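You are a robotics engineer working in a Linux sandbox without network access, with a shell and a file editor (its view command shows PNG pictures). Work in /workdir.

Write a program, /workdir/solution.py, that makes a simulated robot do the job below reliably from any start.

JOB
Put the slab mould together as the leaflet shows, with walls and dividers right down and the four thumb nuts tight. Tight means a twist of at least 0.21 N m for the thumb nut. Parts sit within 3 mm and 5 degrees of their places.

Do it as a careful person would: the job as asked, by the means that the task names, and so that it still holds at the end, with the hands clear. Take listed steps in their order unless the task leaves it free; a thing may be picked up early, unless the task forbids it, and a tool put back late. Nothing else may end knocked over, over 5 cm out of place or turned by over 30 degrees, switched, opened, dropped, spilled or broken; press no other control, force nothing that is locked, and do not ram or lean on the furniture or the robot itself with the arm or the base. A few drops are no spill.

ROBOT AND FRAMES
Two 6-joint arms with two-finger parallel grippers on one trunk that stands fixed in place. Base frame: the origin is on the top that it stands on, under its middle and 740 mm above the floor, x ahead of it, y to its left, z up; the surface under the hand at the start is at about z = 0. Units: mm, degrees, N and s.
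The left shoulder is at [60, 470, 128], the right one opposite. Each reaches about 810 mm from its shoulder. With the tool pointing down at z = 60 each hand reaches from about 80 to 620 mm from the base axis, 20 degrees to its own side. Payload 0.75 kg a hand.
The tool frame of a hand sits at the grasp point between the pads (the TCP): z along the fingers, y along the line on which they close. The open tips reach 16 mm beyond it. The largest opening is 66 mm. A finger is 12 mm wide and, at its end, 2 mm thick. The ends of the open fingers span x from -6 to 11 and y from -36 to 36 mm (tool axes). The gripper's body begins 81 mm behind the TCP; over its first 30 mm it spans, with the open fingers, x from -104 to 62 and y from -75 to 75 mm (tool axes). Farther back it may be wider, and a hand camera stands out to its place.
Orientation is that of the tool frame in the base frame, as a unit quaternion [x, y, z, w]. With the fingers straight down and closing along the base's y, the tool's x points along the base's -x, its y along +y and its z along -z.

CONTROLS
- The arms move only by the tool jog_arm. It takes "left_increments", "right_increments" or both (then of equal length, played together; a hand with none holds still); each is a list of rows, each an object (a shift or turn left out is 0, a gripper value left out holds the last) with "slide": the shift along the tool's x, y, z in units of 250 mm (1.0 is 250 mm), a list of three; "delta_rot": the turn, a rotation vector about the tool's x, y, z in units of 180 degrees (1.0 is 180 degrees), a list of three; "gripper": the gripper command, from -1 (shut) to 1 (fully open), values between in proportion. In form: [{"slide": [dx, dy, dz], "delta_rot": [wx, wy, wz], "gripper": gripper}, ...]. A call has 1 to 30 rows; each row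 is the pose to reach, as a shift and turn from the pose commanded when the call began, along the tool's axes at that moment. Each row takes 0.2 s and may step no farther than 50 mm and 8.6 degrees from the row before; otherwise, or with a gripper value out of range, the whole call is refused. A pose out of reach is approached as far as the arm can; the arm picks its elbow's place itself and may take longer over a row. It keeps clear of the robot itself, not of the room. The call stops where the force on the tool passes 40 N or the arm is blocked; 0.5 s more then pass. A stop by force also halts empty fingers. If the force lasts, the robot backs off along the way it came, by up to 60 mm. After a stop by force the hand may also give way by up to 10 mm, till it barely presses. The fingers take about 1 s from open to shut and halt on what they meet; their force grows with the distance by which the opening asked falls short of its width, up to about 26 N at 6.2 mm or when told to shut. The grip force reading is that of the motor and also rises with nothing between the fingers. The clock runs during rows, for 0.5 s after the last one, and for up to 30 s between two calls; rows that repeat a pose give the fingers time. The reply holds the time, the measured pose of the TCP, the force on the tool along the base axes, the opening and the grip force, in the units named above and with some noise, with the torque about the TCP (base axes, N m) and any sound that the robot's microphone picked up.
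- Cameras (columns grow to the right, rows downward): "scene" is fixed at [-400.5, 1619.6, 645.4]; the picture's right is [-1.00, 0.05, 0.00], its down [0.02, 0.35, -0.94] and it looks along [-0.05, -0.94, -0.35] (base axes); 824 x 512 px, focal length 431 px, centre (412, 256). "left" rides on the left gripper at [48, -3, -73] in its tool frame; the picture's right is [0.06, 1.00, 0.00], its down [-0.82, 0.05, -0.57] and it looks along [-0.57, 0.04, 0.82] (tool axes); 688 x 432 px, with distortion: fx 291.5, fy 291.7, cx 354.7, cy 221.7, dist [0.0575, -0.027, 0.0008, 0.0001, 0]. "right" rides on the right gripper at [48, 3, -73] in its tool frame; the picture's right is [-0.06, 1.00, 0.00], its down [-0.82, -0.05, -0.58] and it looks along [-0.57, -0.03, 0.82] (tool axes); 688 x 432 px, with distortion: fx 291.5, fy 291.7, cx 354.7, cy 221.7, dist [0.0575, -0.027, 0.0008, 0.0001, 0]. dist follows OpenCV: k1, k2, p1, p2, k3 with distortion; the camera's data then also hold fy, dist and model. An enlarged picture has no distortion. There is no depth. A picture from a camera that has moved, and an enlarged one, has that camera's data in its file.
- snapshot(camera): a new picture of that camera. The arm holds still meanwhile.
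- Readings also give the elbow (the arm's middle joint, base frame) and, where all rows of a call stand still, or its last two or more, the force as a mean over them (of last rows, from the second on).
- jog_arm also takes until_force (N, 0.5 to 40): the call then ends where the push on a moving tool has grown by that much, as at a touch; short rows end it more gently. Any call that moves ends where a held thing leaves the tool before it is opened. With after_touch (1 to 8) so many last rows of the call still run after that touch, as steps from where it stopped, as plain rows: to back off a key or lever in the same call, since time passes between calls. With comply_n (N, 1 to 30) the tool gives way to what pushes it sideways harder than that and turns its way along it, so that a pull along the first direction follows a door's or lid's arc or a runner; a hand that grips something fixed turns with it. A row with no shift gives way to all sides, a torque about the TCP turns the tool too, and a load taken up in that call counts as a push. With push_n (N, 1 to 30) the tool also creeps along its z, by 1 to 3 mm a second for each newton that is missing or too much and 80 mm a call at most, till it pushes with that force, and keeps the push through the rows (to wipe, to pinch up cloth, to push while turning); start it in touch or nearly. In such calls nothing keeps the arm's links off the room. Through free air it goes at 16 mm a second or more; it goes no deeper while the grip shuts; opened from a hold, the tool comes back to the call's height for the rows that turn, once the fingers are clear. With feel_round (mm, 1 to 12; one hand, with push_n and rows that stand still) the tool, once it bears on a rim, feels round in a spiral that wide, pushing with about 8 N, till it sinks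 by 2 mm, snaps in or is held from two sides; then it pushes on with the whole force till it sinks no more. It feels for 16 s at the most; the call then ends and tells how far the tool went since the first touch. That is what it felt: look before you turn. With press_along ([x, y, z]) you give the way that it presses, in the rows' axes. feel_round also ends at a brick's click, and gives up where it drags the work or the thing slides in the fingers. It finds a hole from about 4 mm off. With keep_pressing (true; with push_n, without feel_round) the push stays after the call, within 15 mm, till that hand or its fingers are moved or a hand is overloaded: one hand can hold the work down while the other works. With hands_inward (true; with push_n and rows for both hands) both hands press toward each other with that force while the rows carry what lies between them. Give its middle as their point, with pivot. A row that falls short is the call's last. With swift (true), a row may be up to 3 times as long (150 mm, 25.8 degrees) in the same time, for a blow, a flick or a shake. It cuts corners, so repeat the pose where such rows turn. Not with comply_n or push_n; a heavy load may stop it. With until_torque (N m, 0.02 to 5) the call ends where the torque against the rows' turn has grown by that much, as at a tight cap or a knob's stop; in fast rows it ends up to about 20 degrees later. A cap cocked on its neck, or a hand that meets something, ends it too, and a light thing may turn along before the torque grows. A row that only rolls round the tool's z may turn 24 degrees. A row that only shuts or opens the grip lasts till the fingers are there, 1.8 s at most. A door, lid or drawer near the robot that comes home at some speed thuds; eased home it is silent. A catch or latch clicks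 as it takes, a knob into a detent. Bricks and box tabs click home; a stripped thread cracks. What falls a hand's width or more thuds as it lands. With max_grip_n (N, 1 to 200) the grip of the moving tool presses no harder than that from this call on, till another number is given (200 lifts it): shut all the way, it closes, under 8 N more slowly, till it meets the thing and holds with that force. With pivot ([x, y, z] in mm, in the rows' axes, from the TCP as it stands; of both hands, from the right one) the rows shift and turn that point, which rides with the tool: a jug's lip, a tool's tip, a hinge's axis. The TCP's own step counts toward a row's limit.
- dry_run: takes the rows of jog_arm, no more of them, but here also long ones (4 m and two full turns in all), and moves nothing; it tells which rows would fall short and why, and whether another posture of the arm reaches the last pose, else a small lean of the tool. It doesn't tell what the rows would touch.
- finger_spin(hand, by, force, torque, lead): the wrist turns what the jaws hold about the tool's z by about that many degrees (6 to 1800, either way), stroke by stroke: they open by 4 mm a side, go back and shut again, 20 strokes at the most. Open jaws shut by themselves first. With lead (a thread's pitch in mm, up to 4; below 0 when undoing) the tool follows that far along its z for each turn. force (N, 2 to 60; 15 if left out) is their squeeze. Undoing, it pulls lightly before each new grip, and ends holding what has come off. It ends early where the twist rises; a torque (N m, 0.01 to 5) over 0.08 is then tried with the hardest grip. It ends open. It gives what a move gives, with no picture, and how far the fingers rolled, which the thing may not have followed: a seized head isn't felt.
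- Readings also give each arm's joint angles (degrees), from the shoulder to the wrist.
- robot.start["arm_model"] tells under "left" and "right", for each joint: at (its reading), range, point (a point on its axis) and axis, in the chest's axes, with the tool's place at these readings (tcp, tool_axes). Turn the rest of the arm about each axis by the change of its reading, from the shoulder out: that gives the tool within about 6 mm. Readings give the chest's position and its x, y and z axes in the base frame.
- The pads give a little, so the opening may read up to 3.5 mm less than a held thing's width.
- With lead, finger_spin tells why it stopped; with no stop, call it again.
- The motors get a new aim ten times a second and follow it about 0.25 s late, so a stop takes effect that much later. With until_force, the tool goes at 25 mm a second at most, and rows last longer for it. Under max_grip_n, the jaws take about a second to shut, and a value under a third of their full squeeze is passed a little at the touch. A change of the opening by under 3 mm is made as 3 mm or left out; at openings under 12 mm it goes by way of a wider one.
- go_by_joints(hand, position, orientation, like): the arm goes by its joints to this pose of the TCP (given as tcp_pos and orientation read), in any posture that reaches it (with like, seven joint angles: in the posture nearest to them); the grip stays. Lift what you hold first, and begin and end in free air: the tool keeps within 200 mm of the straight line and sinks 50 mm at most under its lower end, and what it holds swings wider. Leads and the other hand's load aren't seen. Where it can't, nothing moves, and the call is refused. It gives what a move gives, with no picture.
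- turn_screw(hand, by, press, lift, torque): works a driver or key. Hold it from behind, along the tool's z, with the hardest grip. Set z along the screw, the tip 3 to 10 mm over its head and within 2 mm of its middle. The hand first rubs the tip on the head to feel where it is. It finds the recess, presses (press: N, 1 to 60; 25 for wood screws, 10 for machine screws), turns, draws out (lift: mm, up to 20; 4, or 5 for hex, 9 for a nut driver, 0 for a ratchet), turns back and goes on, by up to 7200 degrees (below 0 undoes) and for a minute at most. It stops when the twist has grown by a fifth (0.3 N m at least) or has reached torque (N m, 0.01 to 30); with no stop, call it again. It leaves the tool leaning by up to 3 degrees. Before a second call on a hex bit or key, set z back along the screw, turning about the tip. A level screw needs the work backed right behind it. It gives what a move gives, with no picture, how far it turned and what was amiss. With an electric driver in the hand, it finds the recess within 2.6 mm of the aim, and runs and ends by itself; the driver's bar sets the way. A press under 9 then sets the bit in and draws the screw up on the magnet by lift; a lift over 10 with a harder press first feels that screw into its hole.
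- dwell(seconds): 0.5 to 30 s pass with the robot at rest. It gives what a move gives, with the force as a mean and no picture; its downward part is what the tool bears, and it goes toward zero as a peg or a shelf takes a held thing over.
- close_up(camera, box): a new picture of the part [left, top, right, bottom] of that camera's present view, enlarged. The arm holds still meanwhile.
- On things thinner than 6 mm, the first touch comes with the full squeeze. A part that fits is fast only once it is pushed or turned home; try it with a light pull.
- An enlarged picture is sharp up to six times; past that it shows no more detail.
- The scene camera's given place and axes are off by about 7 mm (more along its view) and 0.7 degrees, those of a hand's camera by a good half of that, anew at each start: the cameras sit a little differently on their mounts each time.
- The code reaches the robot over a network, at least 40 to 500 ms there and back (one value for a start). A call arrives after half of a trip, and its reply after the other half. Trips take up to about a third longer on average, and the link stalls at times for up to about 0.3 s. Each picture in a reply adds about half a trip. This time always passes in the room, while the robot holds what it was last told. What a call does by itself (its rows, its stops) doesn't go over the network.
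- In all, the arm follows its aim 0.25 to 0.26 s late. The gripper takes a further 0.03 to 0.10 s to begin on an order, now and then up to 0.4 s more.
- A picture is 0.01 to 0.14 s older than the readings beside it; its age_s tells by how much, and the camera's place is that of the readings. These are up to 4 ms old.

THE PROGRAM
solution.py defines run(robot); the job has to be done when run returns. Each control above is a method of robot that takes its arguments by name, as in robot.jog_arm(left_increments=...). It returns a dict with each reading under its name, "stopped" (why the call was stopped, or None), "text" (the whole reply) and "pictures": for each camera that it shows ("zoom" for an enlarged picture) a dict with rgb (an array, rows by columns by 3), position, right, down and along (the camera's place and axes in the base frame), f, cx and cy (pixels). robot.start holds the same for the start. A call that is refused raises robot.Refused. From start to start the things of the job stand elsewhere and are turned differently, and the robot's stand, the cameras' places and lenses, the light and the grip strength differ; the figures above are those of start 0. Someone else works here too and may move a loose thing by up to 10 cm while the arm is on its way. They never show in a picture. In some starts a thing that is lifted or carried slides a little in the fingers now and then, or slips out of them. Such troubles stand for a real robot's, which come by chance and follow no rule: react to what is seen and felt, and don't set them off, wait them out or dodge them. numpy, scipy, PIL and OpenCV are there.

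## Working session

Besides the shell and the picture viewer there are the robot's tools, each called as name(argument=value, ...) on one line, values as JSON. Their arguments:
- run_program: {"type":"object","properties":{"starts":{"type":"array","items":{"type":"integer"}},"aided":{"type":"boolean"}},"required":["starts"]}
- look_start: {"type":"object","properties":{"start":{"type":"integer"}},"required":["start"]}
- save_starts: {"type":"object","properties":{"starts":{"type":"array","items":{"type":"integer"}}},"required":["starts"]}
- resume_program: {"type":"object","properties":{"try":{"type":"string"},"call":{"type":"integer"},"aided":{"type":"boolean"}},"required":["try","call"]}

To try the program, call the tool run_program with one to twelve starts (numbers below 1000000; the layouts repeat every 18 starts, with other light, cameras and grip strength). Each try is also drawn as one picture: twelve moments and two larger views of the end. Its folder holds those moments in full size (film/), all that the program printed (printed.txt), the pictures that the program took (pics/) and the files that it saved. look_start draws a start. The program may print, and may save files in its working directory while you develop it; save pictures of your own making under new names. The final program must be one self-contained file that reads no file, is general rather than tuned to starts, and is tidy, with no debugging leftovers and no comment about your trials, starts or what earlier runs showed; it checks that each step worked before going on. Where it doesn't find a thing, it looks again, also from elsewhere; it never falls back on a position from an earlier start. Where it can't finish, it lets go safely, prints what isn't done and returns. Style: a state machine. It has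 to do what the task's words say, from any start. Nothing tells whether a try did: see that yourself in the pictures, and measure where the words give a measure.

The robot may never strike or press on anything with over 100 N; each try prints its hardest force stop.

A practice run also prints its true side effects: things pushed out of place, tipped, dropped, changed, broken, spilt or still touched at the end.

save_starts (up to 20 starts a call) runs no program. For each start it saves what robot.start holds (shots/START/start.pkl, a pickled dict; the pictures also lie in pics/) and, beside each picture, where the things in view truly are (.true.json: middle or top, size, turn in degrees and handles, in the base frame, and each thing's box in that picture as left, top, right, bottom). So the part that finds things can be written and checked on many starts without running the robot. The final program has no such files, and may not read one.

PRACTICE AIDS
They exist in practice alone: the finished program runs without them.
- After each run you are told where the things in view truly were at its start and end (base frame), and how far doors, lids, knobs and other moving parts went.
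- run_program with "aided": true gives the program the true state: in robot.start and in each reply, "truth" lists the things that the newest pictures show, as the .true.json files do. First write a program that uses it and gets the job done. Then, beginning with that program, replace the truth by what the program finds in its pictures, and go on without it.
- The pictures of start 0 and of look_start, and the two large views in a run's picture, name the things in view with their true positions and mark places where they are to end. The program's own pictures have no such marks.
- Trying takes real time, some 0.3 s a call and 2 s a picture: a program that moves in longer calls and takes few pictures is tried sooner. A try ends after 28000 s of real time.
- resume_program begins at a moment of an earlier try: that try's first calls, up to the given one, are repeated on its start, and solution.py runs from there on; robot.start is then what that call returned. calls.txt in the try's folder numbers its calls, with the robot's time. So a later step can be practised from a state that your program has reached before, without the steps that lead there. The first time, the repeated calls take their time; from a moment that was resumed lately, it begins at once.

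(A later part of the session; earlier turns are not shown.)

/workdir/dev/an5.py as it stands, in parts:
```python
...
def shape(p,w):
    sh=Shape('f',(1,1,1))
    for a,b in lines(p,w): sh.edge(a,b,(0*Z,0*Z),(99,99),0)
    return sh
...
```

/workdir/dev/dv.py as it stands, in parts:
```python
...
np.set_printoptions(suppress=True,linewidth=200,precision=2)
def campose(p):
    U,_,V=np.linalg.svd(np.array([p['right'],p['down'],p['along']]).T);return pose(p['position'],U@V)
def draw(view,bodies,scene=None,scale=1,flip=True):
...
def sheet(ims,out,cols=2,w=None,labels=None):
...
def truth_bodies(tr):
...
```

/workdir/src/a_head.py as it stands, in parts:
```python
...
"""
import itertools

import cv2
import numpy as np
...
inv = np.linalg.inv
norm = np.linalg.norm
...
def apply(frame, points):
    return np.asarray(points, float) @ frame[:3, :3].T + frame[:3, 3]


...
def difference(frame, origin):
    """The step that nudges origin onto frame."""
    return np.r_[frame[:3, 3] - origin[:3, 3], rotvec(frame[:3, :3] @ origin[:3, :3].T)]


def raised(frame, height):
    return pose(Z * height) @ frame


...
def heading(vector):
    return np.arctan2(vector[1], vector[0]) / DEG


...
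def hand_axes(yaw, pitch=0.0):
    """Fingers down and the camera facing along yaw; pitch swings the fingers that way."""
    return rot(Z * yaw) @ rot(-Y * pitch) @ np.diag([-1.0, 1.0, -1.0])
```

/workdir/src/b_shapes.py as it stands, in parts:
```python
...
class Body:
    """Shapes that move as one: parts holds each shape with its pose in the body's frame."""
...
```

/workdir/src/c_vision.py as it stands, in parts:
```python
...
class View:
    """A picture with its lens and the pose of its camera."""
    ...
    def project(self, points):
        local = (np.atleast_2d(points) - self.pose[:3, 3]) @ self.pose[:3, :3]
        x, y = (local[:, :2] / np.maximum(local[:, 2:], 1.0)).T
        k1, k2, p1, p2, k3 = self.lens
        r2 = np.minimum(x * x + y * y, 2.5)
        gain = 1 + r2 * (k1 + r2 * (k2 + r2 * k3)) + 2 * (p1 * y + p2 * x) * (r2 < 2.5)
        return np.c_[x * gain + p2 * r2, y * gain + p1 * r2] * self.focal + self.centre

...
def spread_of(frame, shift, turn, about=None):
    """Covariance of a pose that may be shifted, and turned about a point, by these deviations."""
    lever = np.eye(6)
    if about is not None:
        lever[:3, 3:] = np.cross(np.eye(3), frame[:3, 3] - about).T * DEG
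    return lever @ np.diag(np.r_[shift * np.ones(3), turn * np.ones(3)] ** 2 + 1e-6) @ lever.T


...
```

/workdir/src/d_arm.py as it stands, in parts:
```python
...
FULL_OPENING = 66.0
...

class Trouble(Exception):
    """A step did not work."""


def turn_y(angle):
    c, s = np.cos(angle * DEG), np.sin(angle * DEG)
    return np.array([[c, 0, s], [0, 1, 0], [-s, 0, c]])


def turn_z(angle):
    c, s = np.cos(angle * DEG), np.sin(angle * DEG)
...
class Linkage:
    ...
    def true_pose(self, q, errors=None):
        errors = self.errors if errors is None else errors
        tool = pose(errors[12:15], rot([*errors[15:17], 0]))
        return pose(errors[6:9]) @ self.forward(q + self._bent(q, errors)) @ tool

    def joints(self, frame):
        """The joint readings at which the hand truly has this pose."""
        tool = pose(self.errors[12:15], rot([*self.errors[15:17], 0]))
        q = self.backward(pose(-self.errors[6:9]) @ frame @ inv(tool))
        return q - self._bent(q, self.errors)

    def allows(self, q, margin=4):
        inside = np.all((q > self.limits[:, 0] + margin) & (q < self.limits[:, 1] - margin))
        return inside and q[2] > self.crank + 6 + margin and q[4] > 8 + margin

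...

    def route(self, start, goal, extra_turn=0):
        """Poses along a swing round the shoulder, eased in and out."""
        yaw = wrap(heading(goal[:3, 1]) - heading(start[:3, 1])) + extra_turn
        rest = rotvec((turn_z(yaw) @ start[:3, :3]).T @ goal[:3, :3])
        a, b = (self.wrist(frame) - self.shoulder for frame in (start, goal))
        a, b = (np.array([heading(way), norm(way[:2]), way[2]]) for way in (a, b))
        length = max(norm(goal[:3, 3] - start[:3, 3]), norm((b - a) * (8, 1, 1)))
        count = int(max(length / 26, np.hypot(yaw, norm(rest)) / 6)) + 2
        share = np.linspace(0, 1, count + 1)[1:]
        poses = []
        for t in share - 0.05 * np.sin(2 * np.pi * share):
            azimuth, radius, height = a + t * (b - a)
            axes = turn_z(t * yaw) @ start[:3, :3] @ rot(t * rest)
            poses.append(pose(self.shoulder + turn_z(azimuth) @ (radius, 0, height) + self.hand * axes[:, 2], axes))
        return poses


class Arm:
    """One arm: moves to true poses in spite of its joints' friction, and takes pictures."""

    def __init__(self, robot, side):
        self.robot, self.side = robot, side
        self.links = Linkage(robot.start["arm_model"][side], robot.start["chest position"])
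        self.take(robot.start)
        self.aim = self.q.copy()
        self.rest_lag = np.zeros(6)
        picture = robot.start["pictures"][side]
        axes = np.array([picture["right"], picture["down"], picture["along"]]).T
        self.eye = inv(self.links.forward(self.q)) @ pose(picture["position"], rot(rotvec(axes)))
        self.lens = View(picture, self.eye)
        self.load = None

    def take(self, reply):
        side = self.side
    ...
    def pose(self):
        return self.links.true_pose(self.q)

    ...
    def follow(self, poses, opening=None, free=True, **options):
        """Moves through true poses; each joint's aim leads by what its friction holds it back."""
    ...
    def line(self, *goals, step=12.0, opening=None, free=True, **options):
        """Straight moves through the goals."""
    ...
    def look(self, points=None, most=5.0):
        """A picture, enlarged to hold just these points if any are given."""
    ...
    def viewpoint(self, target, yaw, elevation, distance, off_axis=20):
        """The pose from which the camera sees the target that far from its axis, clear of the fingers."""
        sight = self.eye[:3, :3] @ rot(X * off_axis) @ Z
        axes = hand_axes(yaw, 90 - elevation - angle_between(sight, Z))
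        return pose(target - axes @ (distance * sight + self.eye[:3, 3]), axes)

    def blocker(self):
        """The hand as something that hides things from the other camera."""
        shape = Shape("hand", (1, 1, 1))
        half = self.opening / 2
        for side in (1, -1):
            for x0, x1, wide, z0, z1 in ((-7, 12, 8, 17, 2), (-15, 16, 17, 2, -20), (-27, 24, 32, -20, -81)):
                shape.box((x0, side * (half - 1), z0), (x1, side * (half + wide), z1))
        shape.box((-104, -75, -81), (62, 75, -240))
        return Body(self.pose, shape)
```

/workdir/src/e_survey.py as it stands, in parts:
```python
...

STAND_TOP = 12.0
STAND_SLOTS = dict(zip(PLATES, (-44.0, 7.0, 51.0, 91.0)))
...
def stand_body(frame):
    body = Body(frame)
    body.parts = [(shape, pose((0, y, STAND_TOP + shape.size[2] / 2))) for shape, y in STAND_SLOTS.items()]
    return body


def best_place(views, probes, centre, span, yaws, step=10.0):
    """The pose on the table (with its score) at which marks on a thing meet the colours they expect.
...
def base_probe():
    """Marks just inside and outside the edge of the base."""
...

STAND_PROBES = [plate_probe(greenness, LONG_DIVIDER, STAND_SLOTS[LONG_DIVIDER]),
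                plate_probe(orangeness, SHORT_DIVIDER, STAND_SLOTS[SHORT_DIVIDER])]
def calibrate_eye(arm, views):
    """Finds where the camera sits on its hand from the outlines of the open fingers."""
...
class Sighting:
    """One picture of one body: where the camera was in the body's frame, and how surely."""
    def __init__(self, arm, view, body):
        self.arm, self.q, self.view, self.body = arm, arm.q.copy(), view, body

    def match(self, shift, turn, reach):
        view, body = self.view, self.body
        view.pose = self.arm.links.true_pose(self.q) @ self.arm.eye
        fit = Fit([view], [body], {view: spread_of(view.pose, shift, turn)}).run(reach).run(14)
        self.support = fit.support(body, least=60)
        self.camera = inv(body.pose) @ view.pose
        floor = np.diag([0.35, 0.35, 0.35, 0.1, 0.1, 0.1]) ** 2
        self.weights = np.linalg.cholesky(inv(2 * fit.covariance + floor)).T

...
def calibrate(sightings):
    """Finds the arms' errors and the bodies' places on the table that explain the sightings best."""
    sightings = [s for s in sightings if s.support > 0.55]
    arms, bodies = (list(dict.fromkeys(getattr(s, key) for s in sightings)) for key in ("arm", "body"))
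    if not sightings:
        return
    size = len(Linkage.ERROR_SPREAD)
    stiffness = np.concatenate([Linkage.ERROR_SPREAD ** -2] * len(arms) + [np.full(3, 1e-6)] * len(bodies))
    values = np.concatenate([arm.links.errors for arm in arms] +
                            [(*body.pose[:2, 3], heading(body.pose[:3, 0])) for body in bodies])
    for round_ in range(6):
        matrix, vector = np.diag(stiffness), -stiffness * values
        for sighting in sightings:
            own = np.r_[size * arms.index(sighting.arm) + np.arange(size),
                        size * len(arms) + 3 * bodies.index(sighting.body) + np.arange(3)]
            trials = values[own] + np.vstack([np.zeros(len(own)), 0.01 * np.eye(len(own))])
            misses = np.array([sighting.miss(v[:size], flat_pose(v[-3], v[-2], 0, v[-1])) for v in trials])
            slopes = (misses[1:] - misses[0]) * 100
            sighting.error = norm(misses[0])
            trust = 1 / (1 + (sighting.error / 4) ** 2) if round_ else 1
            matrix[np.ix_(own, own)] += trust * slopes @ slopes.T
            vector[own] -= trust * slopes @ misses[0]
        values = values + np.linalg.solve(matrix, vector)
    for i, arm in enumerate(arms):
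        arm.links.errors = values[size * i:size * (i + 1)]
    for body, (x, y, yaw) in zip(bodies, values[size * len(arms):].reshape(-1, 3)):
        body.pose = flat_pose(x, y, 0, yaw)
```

```bash
cd /workdir; cat runs/004_start2/solution.py; cat > dev/t1.py <<'E'
exec(open('/workdir/dev/dv.py').read())
d=pickle.load(open('runs/004_start15/log.pkl','rb'))
ls=[l for l in d['log'] if l['kind']=='pic' and l['tag'] in('stand','base')]
ims=[l['pic']['rgb'][::-1,::-1,::-1].copy() for l in ls]
print(len(ims),[(l['h'][0],l['tag']) for l in ls])
sheet([ims[i] for i in (0,1,2,4,5,6)],'v/a.png',3,560)
print(d['start']['arm_model']['left']['range'])
E
python3 dev/t1.py
```

```text
import sys; sys.path.insert(0,'/workdir/dev')
from plib import *
def run(robot):
    log=[];t0=time.time();print('begin',t0)
    L=Arm(robot,'left',log);R=Arm(robot,'right',log)
    tr=robot.start['truth']
    base=np.array([o for o in tr if o['name']=='mould base'][0]['centre']);base[2]=16
    for A,B,sg in((L,R,1),(R,L,-1)):
        B.go(pose([300,-sg*330,230],ori(0,0)))
        st=np.array([o for o in tr if o['name']=='plate stand' and o['centre'][1]*sg>0][0]['centre']);st[2]=40
        for yaw,pitch,d in((0,-20,290),(60,-10,260),(110,15,280),(-50,-10,270)):
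            if A.look(st,sg*yaw,pitch,d):A.snap(tag='stand')
        for yaw,pitch,d in((-60,0,300),(-90,15,330),(-30,10,280),(-65,30,300),(-65,-5,240),(-110,5,280)):
            if A.look(base+[0,sg*20,0],sg*yaw,pitch,d,row=130):A.snap(tag='base')
        A.go(pose(base+[-15,sg*30,105],ori(-sg*60,-15)))
        for g in(1,-0.1,-0.5,-0.88):
            A.play([A.cmd]*3,grip=g);A.snap(tag='finger')
            if g==1:A.zoom(344,190,2.2,tag='fingerzoom')
        A.go(pose([300,sg*330,230],ori(0,0)),grip=1)
    print('real',time.time()-t0,[l for l in log if 't' in l][-1]['t'])
    pickle.dump(dict(start=robot.start,log=log),open('log.pkl','wb'))
20 [('l', 'stand'), ('l', 'stand'), ('l', 'stand'), ('l', 'stand'), ('l', 'base'), ('l', 'base'), ('l', 'base'), ('l', 'base'), ('l', 'base'), ('l', 'base'), ('r', 'stand'), ('r', 'stand'), ('r', 'stand'), ('r', 'stand'), ('r', 'base'), ('r', 'base'), ('r', 'base'), ('r', 'base'), ('r', 'base'), ('r', 'base')]
[[-175.0, 175.0], [-104.0, 70.0], [0.0, 0.0], [2.0, 178.0], [-175.0, 175.0], [-105.0, 126.0], [-175.0, 175.0]]
```

View /workdir/v/a.png

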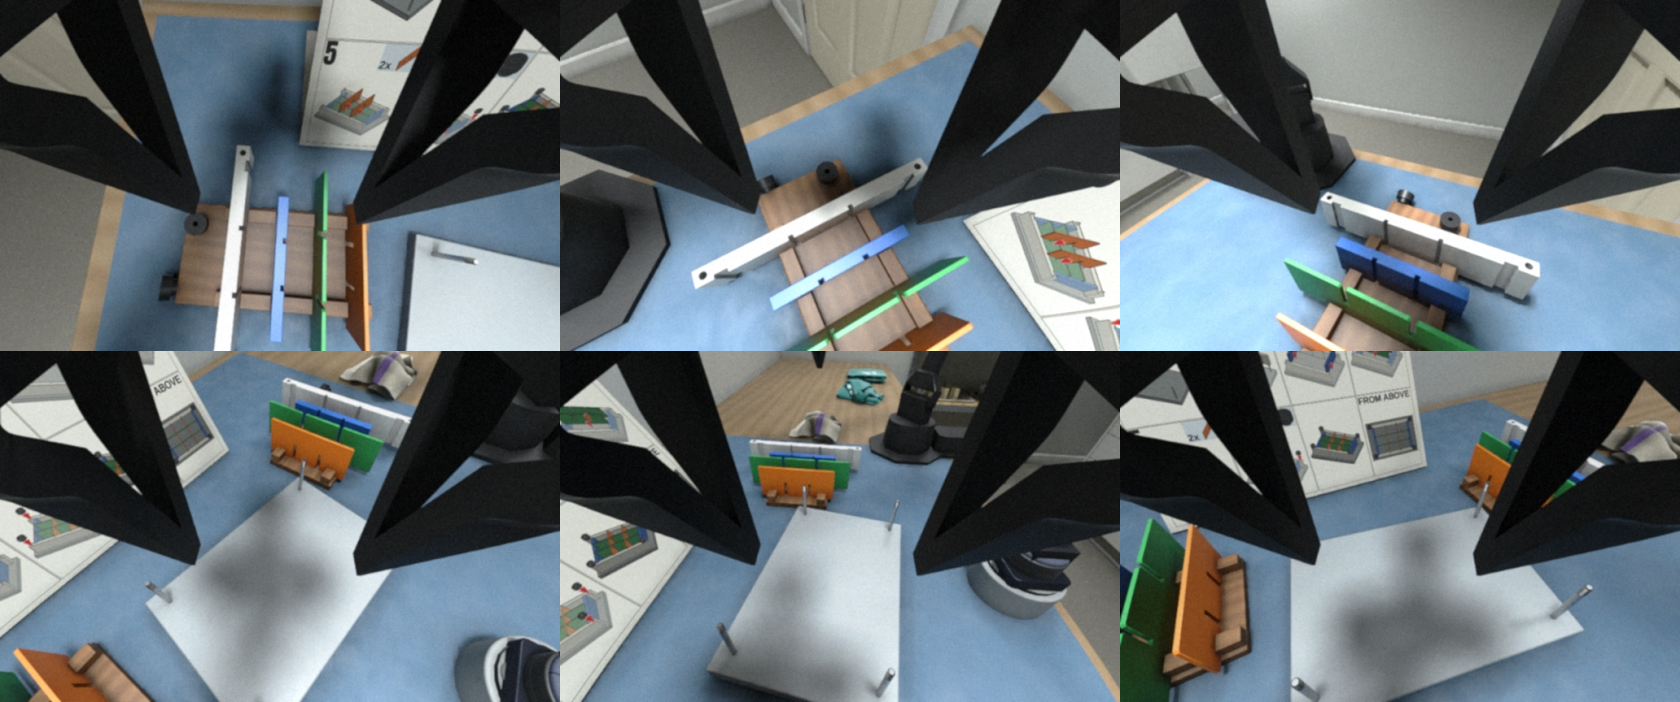

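```bash
cd /workdir; python3 - <<'E'
import re
p='src/d_arm.py';s=open(p).read()
a=s.index('    def route(self, start, goal');b=s.index('class Arm:')
s=s[:a]+'''    def route(self, start, goal):
        """Poses along the straight way of the joints, eased in and out."""
        a, b = self.joints(start), self.joints(goal)
        count = int(max(norm(goal[:3, 3] - start[:3, 3]) / 30, abs(b - a).max() / 6)) + 2
        share = np.linspace(0, 1, count + 1)[1:]
        return [self.true_pose(a + t * (b - a)) for t in share - 0.05 * np.sin(2 * np.pi * share)]


'''+s[b:]
s=s.replace('''        self.load = None

    def take''','''        self.sign = np.sign(self.links.shoulder[1])
        self.park = pose((290, self.sign * 350, 230), hand_axes(-self.sign * 30))
        self.load = None

    def take''')
s=s.replace('''    def blocker(self):
        """The hand as something that hides things from the other camera."""''','''    def balls(self, frame, load=None):
        """Balls (x, y, z, radius) that fill the arm and what it carries."""
        load = load or self.load
        if load is None:
            return self.links.balls(frame)
        x, _, z = load.shape.size / 2
        rim = [(u, 0, v) for u in np.linspace(-x, x, 7) for v in (-z, z)]
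        return np.vstack([self.links.balls(frame), np.c_[apply(frame @ load.grip, rim), np.full(len(rim), 8)]])

    def blocker(self, frame):
        """The hand as something that hides things from the other camera."""''').replace('return Body(self.pose, shape)','return Body(frame, shape)')
s=s.replace('''class Trouble(Exception):
    """A step did not work."""
''','''class Trouble(Exception):
    """A step did not work."""


@dataclass
class Load:
    """A part in a hand, with its pose in the tool frame."""
    shape: Shape
    grip: np.ndarray
''')
open(p,'w').write(s)
p='src/a_head.py';s=open(p).read()
s=s.replace('import itertools\n','import itertools\nfrom dataclasses import dataclass\n')
open(p,'w').write(s)
p='src/e_survey.py';s=open(p).read()
s=s.replace('''STAND_PROBES =''','''def leaflet_probe():
    """Marks on the leaning leaflet, and on the table before and beside it."""
    ys = np.linspace(-195, 195, 14)
    high = [(12, y, 16) for y in ys] + [(x, s * 198, 1.37 * x) for x in (15, 40) for s in (1, -1)]
    low = [(-14, y, 0) for y in ys] + [(x, s * 230, 1.37 * x) for x in (15, 40) for s in (1, -1)]
    return paleness, np.array(high), np.array(low)


STAND_PROBES =''')
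s=s.replace('''    def match(self, shift, turn, reach):
        view, body = self.view, self.body
        view.pose = self.arm.links.true_pose(self.q) @ self.arm.eye
        fit = Fit([view], [body], {view: spread_of(view.pose, shift, turn)}).run(reach).run(14)
        self.support = fit.support(body, least=60)
        self.camera = inv(body.pose) @ view.pose
''','''    def reckoned(self):
        """The view, placed where the arm's readings put it."""
        self.view.pose = self.arm.links.true_pose(self.q) @ self.arm.eye
        return self.view

    def match(self, shift, turn, reach):
        """Fits the camera to the picture; edges may slide along themselves, so it starts in several places."""
        view, body, self.support = self.view, self.body, -1
        for along in (0, 1.5, -1.5, 3, -3):
            view.pose = pose(along * shift * body.pose[:3, 0]) @ self.reckoned().pose
            trial = Fit([view], [body], {view: spread_of(view.pose, shift, turn)}).run(reach).run(14)
            support = trial.support(body, least=60)
            if support > self.support:
                fit, self.support, self.camera = trial, support, inv(body.pose) @ view.pose
            if support > 0.85:
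                break
''').replace("s.support > 0.55","s.support > CONFIRMED").replace('STAND_TOP = 12.0','CONFIRMED = 0.72\nSTAND_TOP = 12.0')
open(p,'w').write(s)
E
cat > src/f_room.py <<'E'


# ---------------------------------------------------------------------------- getting about

CRUISE = 92.0
MAST_RADIUS = 35.0


class Room:
    """What the arms have to keep clear of, and how they get from pose to pose."""

    def __init__(self, robot):
        self.arms = [Arm(robot, side) for side in ("left", "right")]
        self.leaflet = None

    def other(self, arm):
        return self.arms[arm is self.arms[0]]

    def gap(self, balls, others=None):
        """How far these balls stay from the mast, the leaflet and the other balls."""
        centres = balls[:, :3]
        gaps = norm(centres[:, :2], axis=1) - MAST_RADIUS
        if self.leaflet is not None:
            x, y, z = apply(inv(self.leaflet), centres).T
            gaps = np.minimum(gaps, np.max([0.589 * z - 0.808 * x, abs(y) - 215, z - 270], axis=0))
        if others is not None:
            apart = norm(centres[:, None] - others[:, :3], axis=2) - others[:, 3]
            gaps = np.minimum(gaps, apart.min(axis=1) - 10)
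        return (gaps - balls[:, 3]).min()

    @staticmethod
    def lowest(balls):
        return (balls[:, 2] - balls[:, 3]).min()

    def aloft(self, arm, frame, load=None):
        """The pose straight above this one at which the arm clears all that stands on the table."""
        return raised(frame, max(CRUISE + 2 - self.lowest(arm.balls(frame, load)), 0))

    def _way(self, arm, start, goal):
        other = self.other(arm)
        others = other.balls(other.pose)
        margin = min(15, self.gap(arm.balls(start), others) - 3, self.gap(arm.balls(goal)) - 3)
        hump = arm.links.route(start, goal)
        hump = raised(hump[len(hump) // 2], 50)
        for stops in ([], [hump], [raised(start, 60), raised(goal, 60)], [arm.park]):
            if all(np.isfinite(arm.links.strain(stop)) for stop in stops):
                stops = [start, *stops, goal]
                way = [frame for a, b in zip(stops, stops[1:]) for frame in arm.links.route(a, b)]
                bodies = [arm.balls(frame) for frame in way]
                if all(self.gap(balls, others) > margin and self.lowest(balls) > CRUISE - 4 for balls in bodies):
                    return way
        return None

    def travel(self, arm, goal, opening=None):
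        """Up, across and down to the goal; the other arm makes room if it has to."""
        start, end, other = self.aloft(arm, arm.pose), self.aloft(arm, goal), self.other(arm)
        if not arm.links.allows(arm.links.joints(end), 1):
            raise Trouble(f"a pose is out of the {arm.side} arm's reach")
        if start[2, 3] > arm.pose[2, 3] + 1:
            arm.line(start)
        way = self._way(arm, start, end)
        if way is None and norm(difference(other.pose, other.park)) > 30:
            self.travel(other, other.park)
            way = self._way(arm, start, end)
        if way is None or not arm.follow(way, opening):
            raise Trouble(f"the {arm.side} arm's way is blocked")
        if end[2, 3] > goal[2, 3] + 1:
            arm.line(goal)

    def viewpoints(self, arm, target, yaws, elevations, distances, others=None, off_axis=20):
        """The poses among these from which the arm can look at a point, each with its strain and yaw."""
        found = []
        for yaw, elevation, distance in itertools.product(yaws, elevations, distances):
            frame = arm.viewpoint(target, yaw, elevation, distance, off_axis)
            strain = arm.links.strain(frame)
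            if strain < 12:
                balls = arm.balls(frame)
                if self.lowest(balls) > CRUISE + 2 and self.gap(balls, others) > 25:
                    found.append((strain, yaw, frame))
        return found

    def face(self, arm, target, yaw, elevation, distance, off_axis=20):
        """Brings the camera as near as it can to this bearing, elevation and distance from a point."""
        choices = []
        for turn, tilt, scale in itertools.product((0, 20, -20, 45, -45, 80, -80), (0, 12, -12), (1, 0.85, 1.2)):
            cost = (turn / 25) ** 2 + (tilt / 10) ** 2 + (scale != 1)
            choices += [(cost + strain, frame) for strain, _, frame in self.viewpoints(
                arm, target, [yaw + turn], [elevation + tilt], [distance * scale], off_axis=off_axis)]
        if not choices:
            raise Trouble(f"the {arm.side} arm has no place to look from")
        self.travel(arm, min(choices, key=lambda choice: choice[0])[1], None if arm.load else FULL_OPENING)
E
cat > src/g_cell.py <<'E'


# ---------------------------------------------------------------------------- the first look round

def survey_base(room, arm, base, sightings):
    """Looks at the base from three sides, and calibrates the arm's camera and joints by it."""
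    side, middle = arm.sign, np.array([270, 20 * arm.sign, FLOOR])
    own = []
    for yaw, elevation, distance in ((-65, 58, 370), (-25, 66, 300), (-110, 56, 310), (-70, 42, 320), (-45, 50, 380)):
        room.face(arm, middle, side * yaw, elevation, distance, off_axis=16)
        own.append(Sighting(arm, arm.look(), base))
        if len(own) <= 3:
            if len(own) in (1, 3):
                arm.eye = arm.nominal_eye
                calibrate_eye(arm, [sighting.view for sighting in own])
        if not any(sighting.support > CONFIRMED for sighting in sightings + own[:-1]):
            base.pose = best_place([s.reckoned() for s in own], [base_probe()], (270, 30), 170, range(0, 180, 5))[1]
        middle = apply(base.pose, Z * FLOOR)
        own[-1].match(12, 4, 60)
        calibrate(sightings + own)
        if len(own) >= 3:
            for sighting in own:
                sighting.match(4, 1, 24)
            if sum(sighting.support > CONFIRMED for sighting in own) >= 3:
                sightings += own
                return own
    raise Trouble(f"the {arm.side} hand does not see the base")


def survey_stand(room, arm, sightings):
    """Finds the stand on the arm's side and takes it into the calibration."""
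    side, own = arm.sign, []
    middle, facing = np.array([300, 300 * side, 40]), 90 + 90 * side
    stand = stand_body(np.eye(4))
    for yaw, elevation, distance in ((10, 75, 350), (100, 58, 290), (50, 66, 260), (-50, 66, 280), (150, 60, 320)):
        room.face(arm, middle, side * yaw, elevation, distance, off_axis=16)
        own.append(Sighting(arm, arm.look(), stand))
        views = [sighting.reckoned() for sighting in own]
        coarse = best_place(views, STAND_PROBES, (300, 300 * side), 190, facing + np.arange(-40, 41, 5))[1]
        stand.pose = best_place(views, STAND_PROBES, coarse[:2, 3], 24, heading(coarse[:3, 0]) + np.arange(-4, 5), 3)[1]
        middle = apply(stand.pose, (0, 10, 40))
        if len(own) >= 3:
            for sighting in own:
                sighting.match(8, 2, 40)
            if sum(sighting.support > CONFIRMED for sighting in own) >= 2:
                sightings += own
                return stand
    raise Trouble(f"the {arm.side} hand does not see its stand")


def survey(room):
    """Calibrates both arms; gives the pose of the base and of each arm's stand."""
    base, sightings = Body(np.eye(4), BASE), []
    for arm in room.arms:
        room.travel(arm, arm.park, FULL_OPENING)
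    stands, views = {}, []
    for arm in room.arms:
        own = survey_base(room, arm, base, sightings)
        views = [sighting.reckoned() for sighting in sightings if sighting.body is base]
        room.leaflet = best_place(views, [leaflet_probe()], base.pose[:2, 3] + (250, 0), 130, range(-12, 13, 4))[1]
        stands[arm] = survey_stand(room, arm, sightings)
        calibrate(sightings)
    for sighting in sightings:
        sighting.match(2, 0.5, 14)
    calibrate(sightings)
    return base.pose, {arm: stand.pose for arm, stand in stands.items()}, sightings
E
python3 - <<'E'
p='/workdir/src/d_arm.py';s=open(p).read()
s=s.replace("        self.lens = View(picture, self.eye)\n","        self.nominal_eye, self.lens = self.eye, View(picture, self.eye)\n")
open(p,'w').write(s)
p='/workdir/src/e_survey.py';s=open(p).read()
s=s.replace("self.arm, self.q, self.view, self.body = arm, arm.q.copy(), view, body","self.arm, self.q, self.view, self.body, self.support = arm, arm.q.copy(), view, body, 0.0")
open(p,'w').write(s)
E
cat > build.sh <<'E'
#!/bin/bash
# build.sh [dev tail files...] : concatenates src (+ dev tails) into solution.py
cd /workdir; cat src/*.py "$@" > solution.py; python3 -c "import ast;ast.parse(open('solution.py').read())" && wc -l solution.py
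E
chmod +x build.sh
cat > dev/dbg.py <<'E'


# ======== dev only
import os, pickle, time, traceback
np.set_printoptions(suppress=True,linewidth=200,precision=2)
_src=open('/workdir/dev/dv.py').read()
exec(_src[_src.index('def campose'):])
class Tap:
    """wraps robot: remembers clock, truth, last reply"""
    def __init__(s,r): s.r=r;s.start=r.start;s.Refused=r.Refused;s.clock=0;s.truth=r.start.get('truth');s.n=0;s.last=None;s.pic=None
    def __getattr__(s,k):
        f=getattr(s.r,k)
        def g(**a):
            r=f(**a);s.n+=1;s.clock=r.get('clock',s.clock);s.last=r
            if r.get('truth'): s.truth=r['truth']
            if r.get('pictures'): s.pic=next(iter(r['pictures'].values()))
            return r
        return g
def true_of(tap,name): return [o for o in tap.truth if o['name']==name]
E
cat > dev/p_survey.py <<'E'
def run(robot):
    robot=Tap(robot);room=Room(robot);t=time.process_time()
    base,stands,S=survey(room)
    tr=robot.start['truth'];B=truth_bodies(tr)
    print('clock',robot.clock,'cpu',round(time.process_time()-t,1),'base',difference(base,B['base'].pose)[[0,1,5]])
    for a in room.arms:
        if a.side in B: print(a.side,'stand',difference(stands[a],B[a.side].pose@pose((0,44,0)))[[0,1,5]])
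    lf=[o for o in tr if 'leaflet' in o['name']]
    if lf: print('leaflet',room.leaflet[:2,3],heading(room.leaflet[:3,0]),lf[0]['centre'][0]-96,lf[0]['centre'][1],lf[0]['yaw']+90)
    print('sup',np.array([s.support for s in S]));print('err',np.round([getattr(s,'error',-1) for s in S],1))
    sheet([draw(s.view,[s.body]) for s in S],'survey.jpg',4,460)
    if os.getcwd().endswith('start0'):
        L,R=room.arms;pics=[]
        room.travel(R,R.park)
        for yaw in (0,90,180):
            room.travel(L,pose((300,120,200),hand_axes(yaw-90)),36)
            room.travel(R,R.viewpoint(np.array([300,120,270.]),90,8,330,20))
            v=R.look();pics.append((v,L.pose,L.opening))
        pickle.dump([(v.image.astype(np.uint8),v.pose,v.focal,v.centre,v.lens,T,w) for v,T,w in pics],open('hand.pkl','wb'))
E
./build.sh dev/dbg.py dev/p_survey.py
```

```text
1088 solution.py
```

run_program(starts=[0], aided=true)

```text
start 0: the program ran to its end; ended at 89 s after 36 calls; force stops 0; side effects: none; picture: runs/006_start0/film.png
truly, at the start (base frame, mm): mould base middle [304.0, 51.0, 41.0], turned 166.0 degrees; side wall middle [331.0, 419.0, 37.0], turned 174.0 degrees; end wall middle [326.0, 368.0, 37.0], turned 174.0 degrees; long divider middle [321.0, 324.0, 43.0], turned 174.0 degrees; short divider middle [317.0, 285.0, 43.0], turned 174.0 degrees; side wall middle [330.0, -262.0, 37.0], turned 0.0 degrees; end wall middle [330.0, -211.0, 37.0], turned 0.0 degrees; long divider middle [330.0, -167.0, 43.0], turned 0.0 degrees; short divider middle [330.0, -127.0, 43.0], turned 0.0 degrees; thumb nut middle [226.0, 464.0, 9.0], turned 49.0 degrees; thumb nut middle [296.0, -316.0, 21.0], turned 90.0 degrees; thumb nut middle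 [413.0, 456.0, 14.0], turned 82.0 degrees; thumb nut middle [360.0, -330.0, 21.0], turned -160.0 degrees; plate stand middle [330.0, -218.0, 13.0], turned -90.0 degrees; plate stand middle [326.0, 375.0, 13.0], turned -96.0 degrees; slab mould leaflet middle [594.0, 16.0, 133.0], turned -88.0 degrees
truly, at the end (base frame, mm): mould base middle [304.0, 51.0, 41.0], turned 166.0 degrees; side wall middle [331.0, 419.0, 37.0], turned 174.0 degrees; end wall middle [326.0, 368.0, 37.0], turned 174.0 degrees; long divider middle [321.0, 324.0, 43.0], turned 174.0 degrees; short divider middle [317.0, 285.0, 43.0], turned 174.0 degrees; side wall middle [330.0, -262.0, 37.0], turned 0.0 degrees; long divider middle [330.0, -167.0, 43.0], turned 0.0 degrees; short divider middle [330.0, -127.0, 43.0], turned 0.0 degrees; thumb nut middle [226.0, 464.0, 9.0], turned 49.0 degrees; thumb nut middle [413.0, 456.0, 14.0], turned 82.0 degrees; plate stand middle [326.0, 375.0, 13.0], turned -96.0 degrees; slab mould leaflet middle [594.0, 16.0, 133.0], turned -88.0 degrees; plate stand middle [330.0, -218.0, 13.0], turned -90.0 degrees
clock 59.5 cpu 5.8 base [ 1.9  -0.84  0.7 ]
left stand [ 0.22 -0.01  0.39]
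right stand [ 2.93 -0.05  0.32]
leaflet [497.28   9.89] 4.0 498.0 16.0 2.0
sup [0.94 0.91 0.91 0.82 0.88 0.89 0.79 0.94 0.94 0.91 0.89 0.95]
err [1.5 1.1 1.  1.2 0.7 0.8 5.2 0.5 3.  1.5 0.7 1.3]
```

```bash
cd /workdir; cat > dev/t1.py <<'E'
exec(open('/workdir/dev/dv.py').read())
d=pickle.load(open('runs/006_start0/hand.pkl','rb'));ims=[]
for im,P,f,c,l,T,w in d:
    v=View(dict(rgb=im,f=f[0],fy=f[1],cx=c[0]+.5,cy=c[1]+.5,dist=l),P)
    g=(255*(im[...,::-1]/255.)**0.55).astype(np.uint8);g=cv2.resize(g,None,fx=2,fy=2,interpolation=cv2.INTER_CUBIC)
    for x,y,z,r in HAND_BALLS:
        p=apply(T,(x,y,z));u=v.project(p)[0];dd=(inv(P)@np.r_[p,1])[2]
        cv2.circle(g,tuple((u*2).astype(int)),int(2*r*f[0]/dd),(0,255,255),1)
    ims.append(g[:520,400:1000][::-1,::-1].copy())
sheet(ims,'v/a.png',3)
E
python3 dev/t1.py; ls runs/006_start0 runs/006_start0/film
```

```text
runs/006_start0:
calls.txt
film
film.png
hand.pkl
pics
printed.txt
solution.py
survey.jpg

runs/006_start0/film:
00_0s.png
01_5s.png
02_17s.png
03_23s.png
04_28s.png
05_36s.png
06_50s.png
07_56s.png
08_66s.png
09_72s.png
10_87s.png
11_89s.png
```

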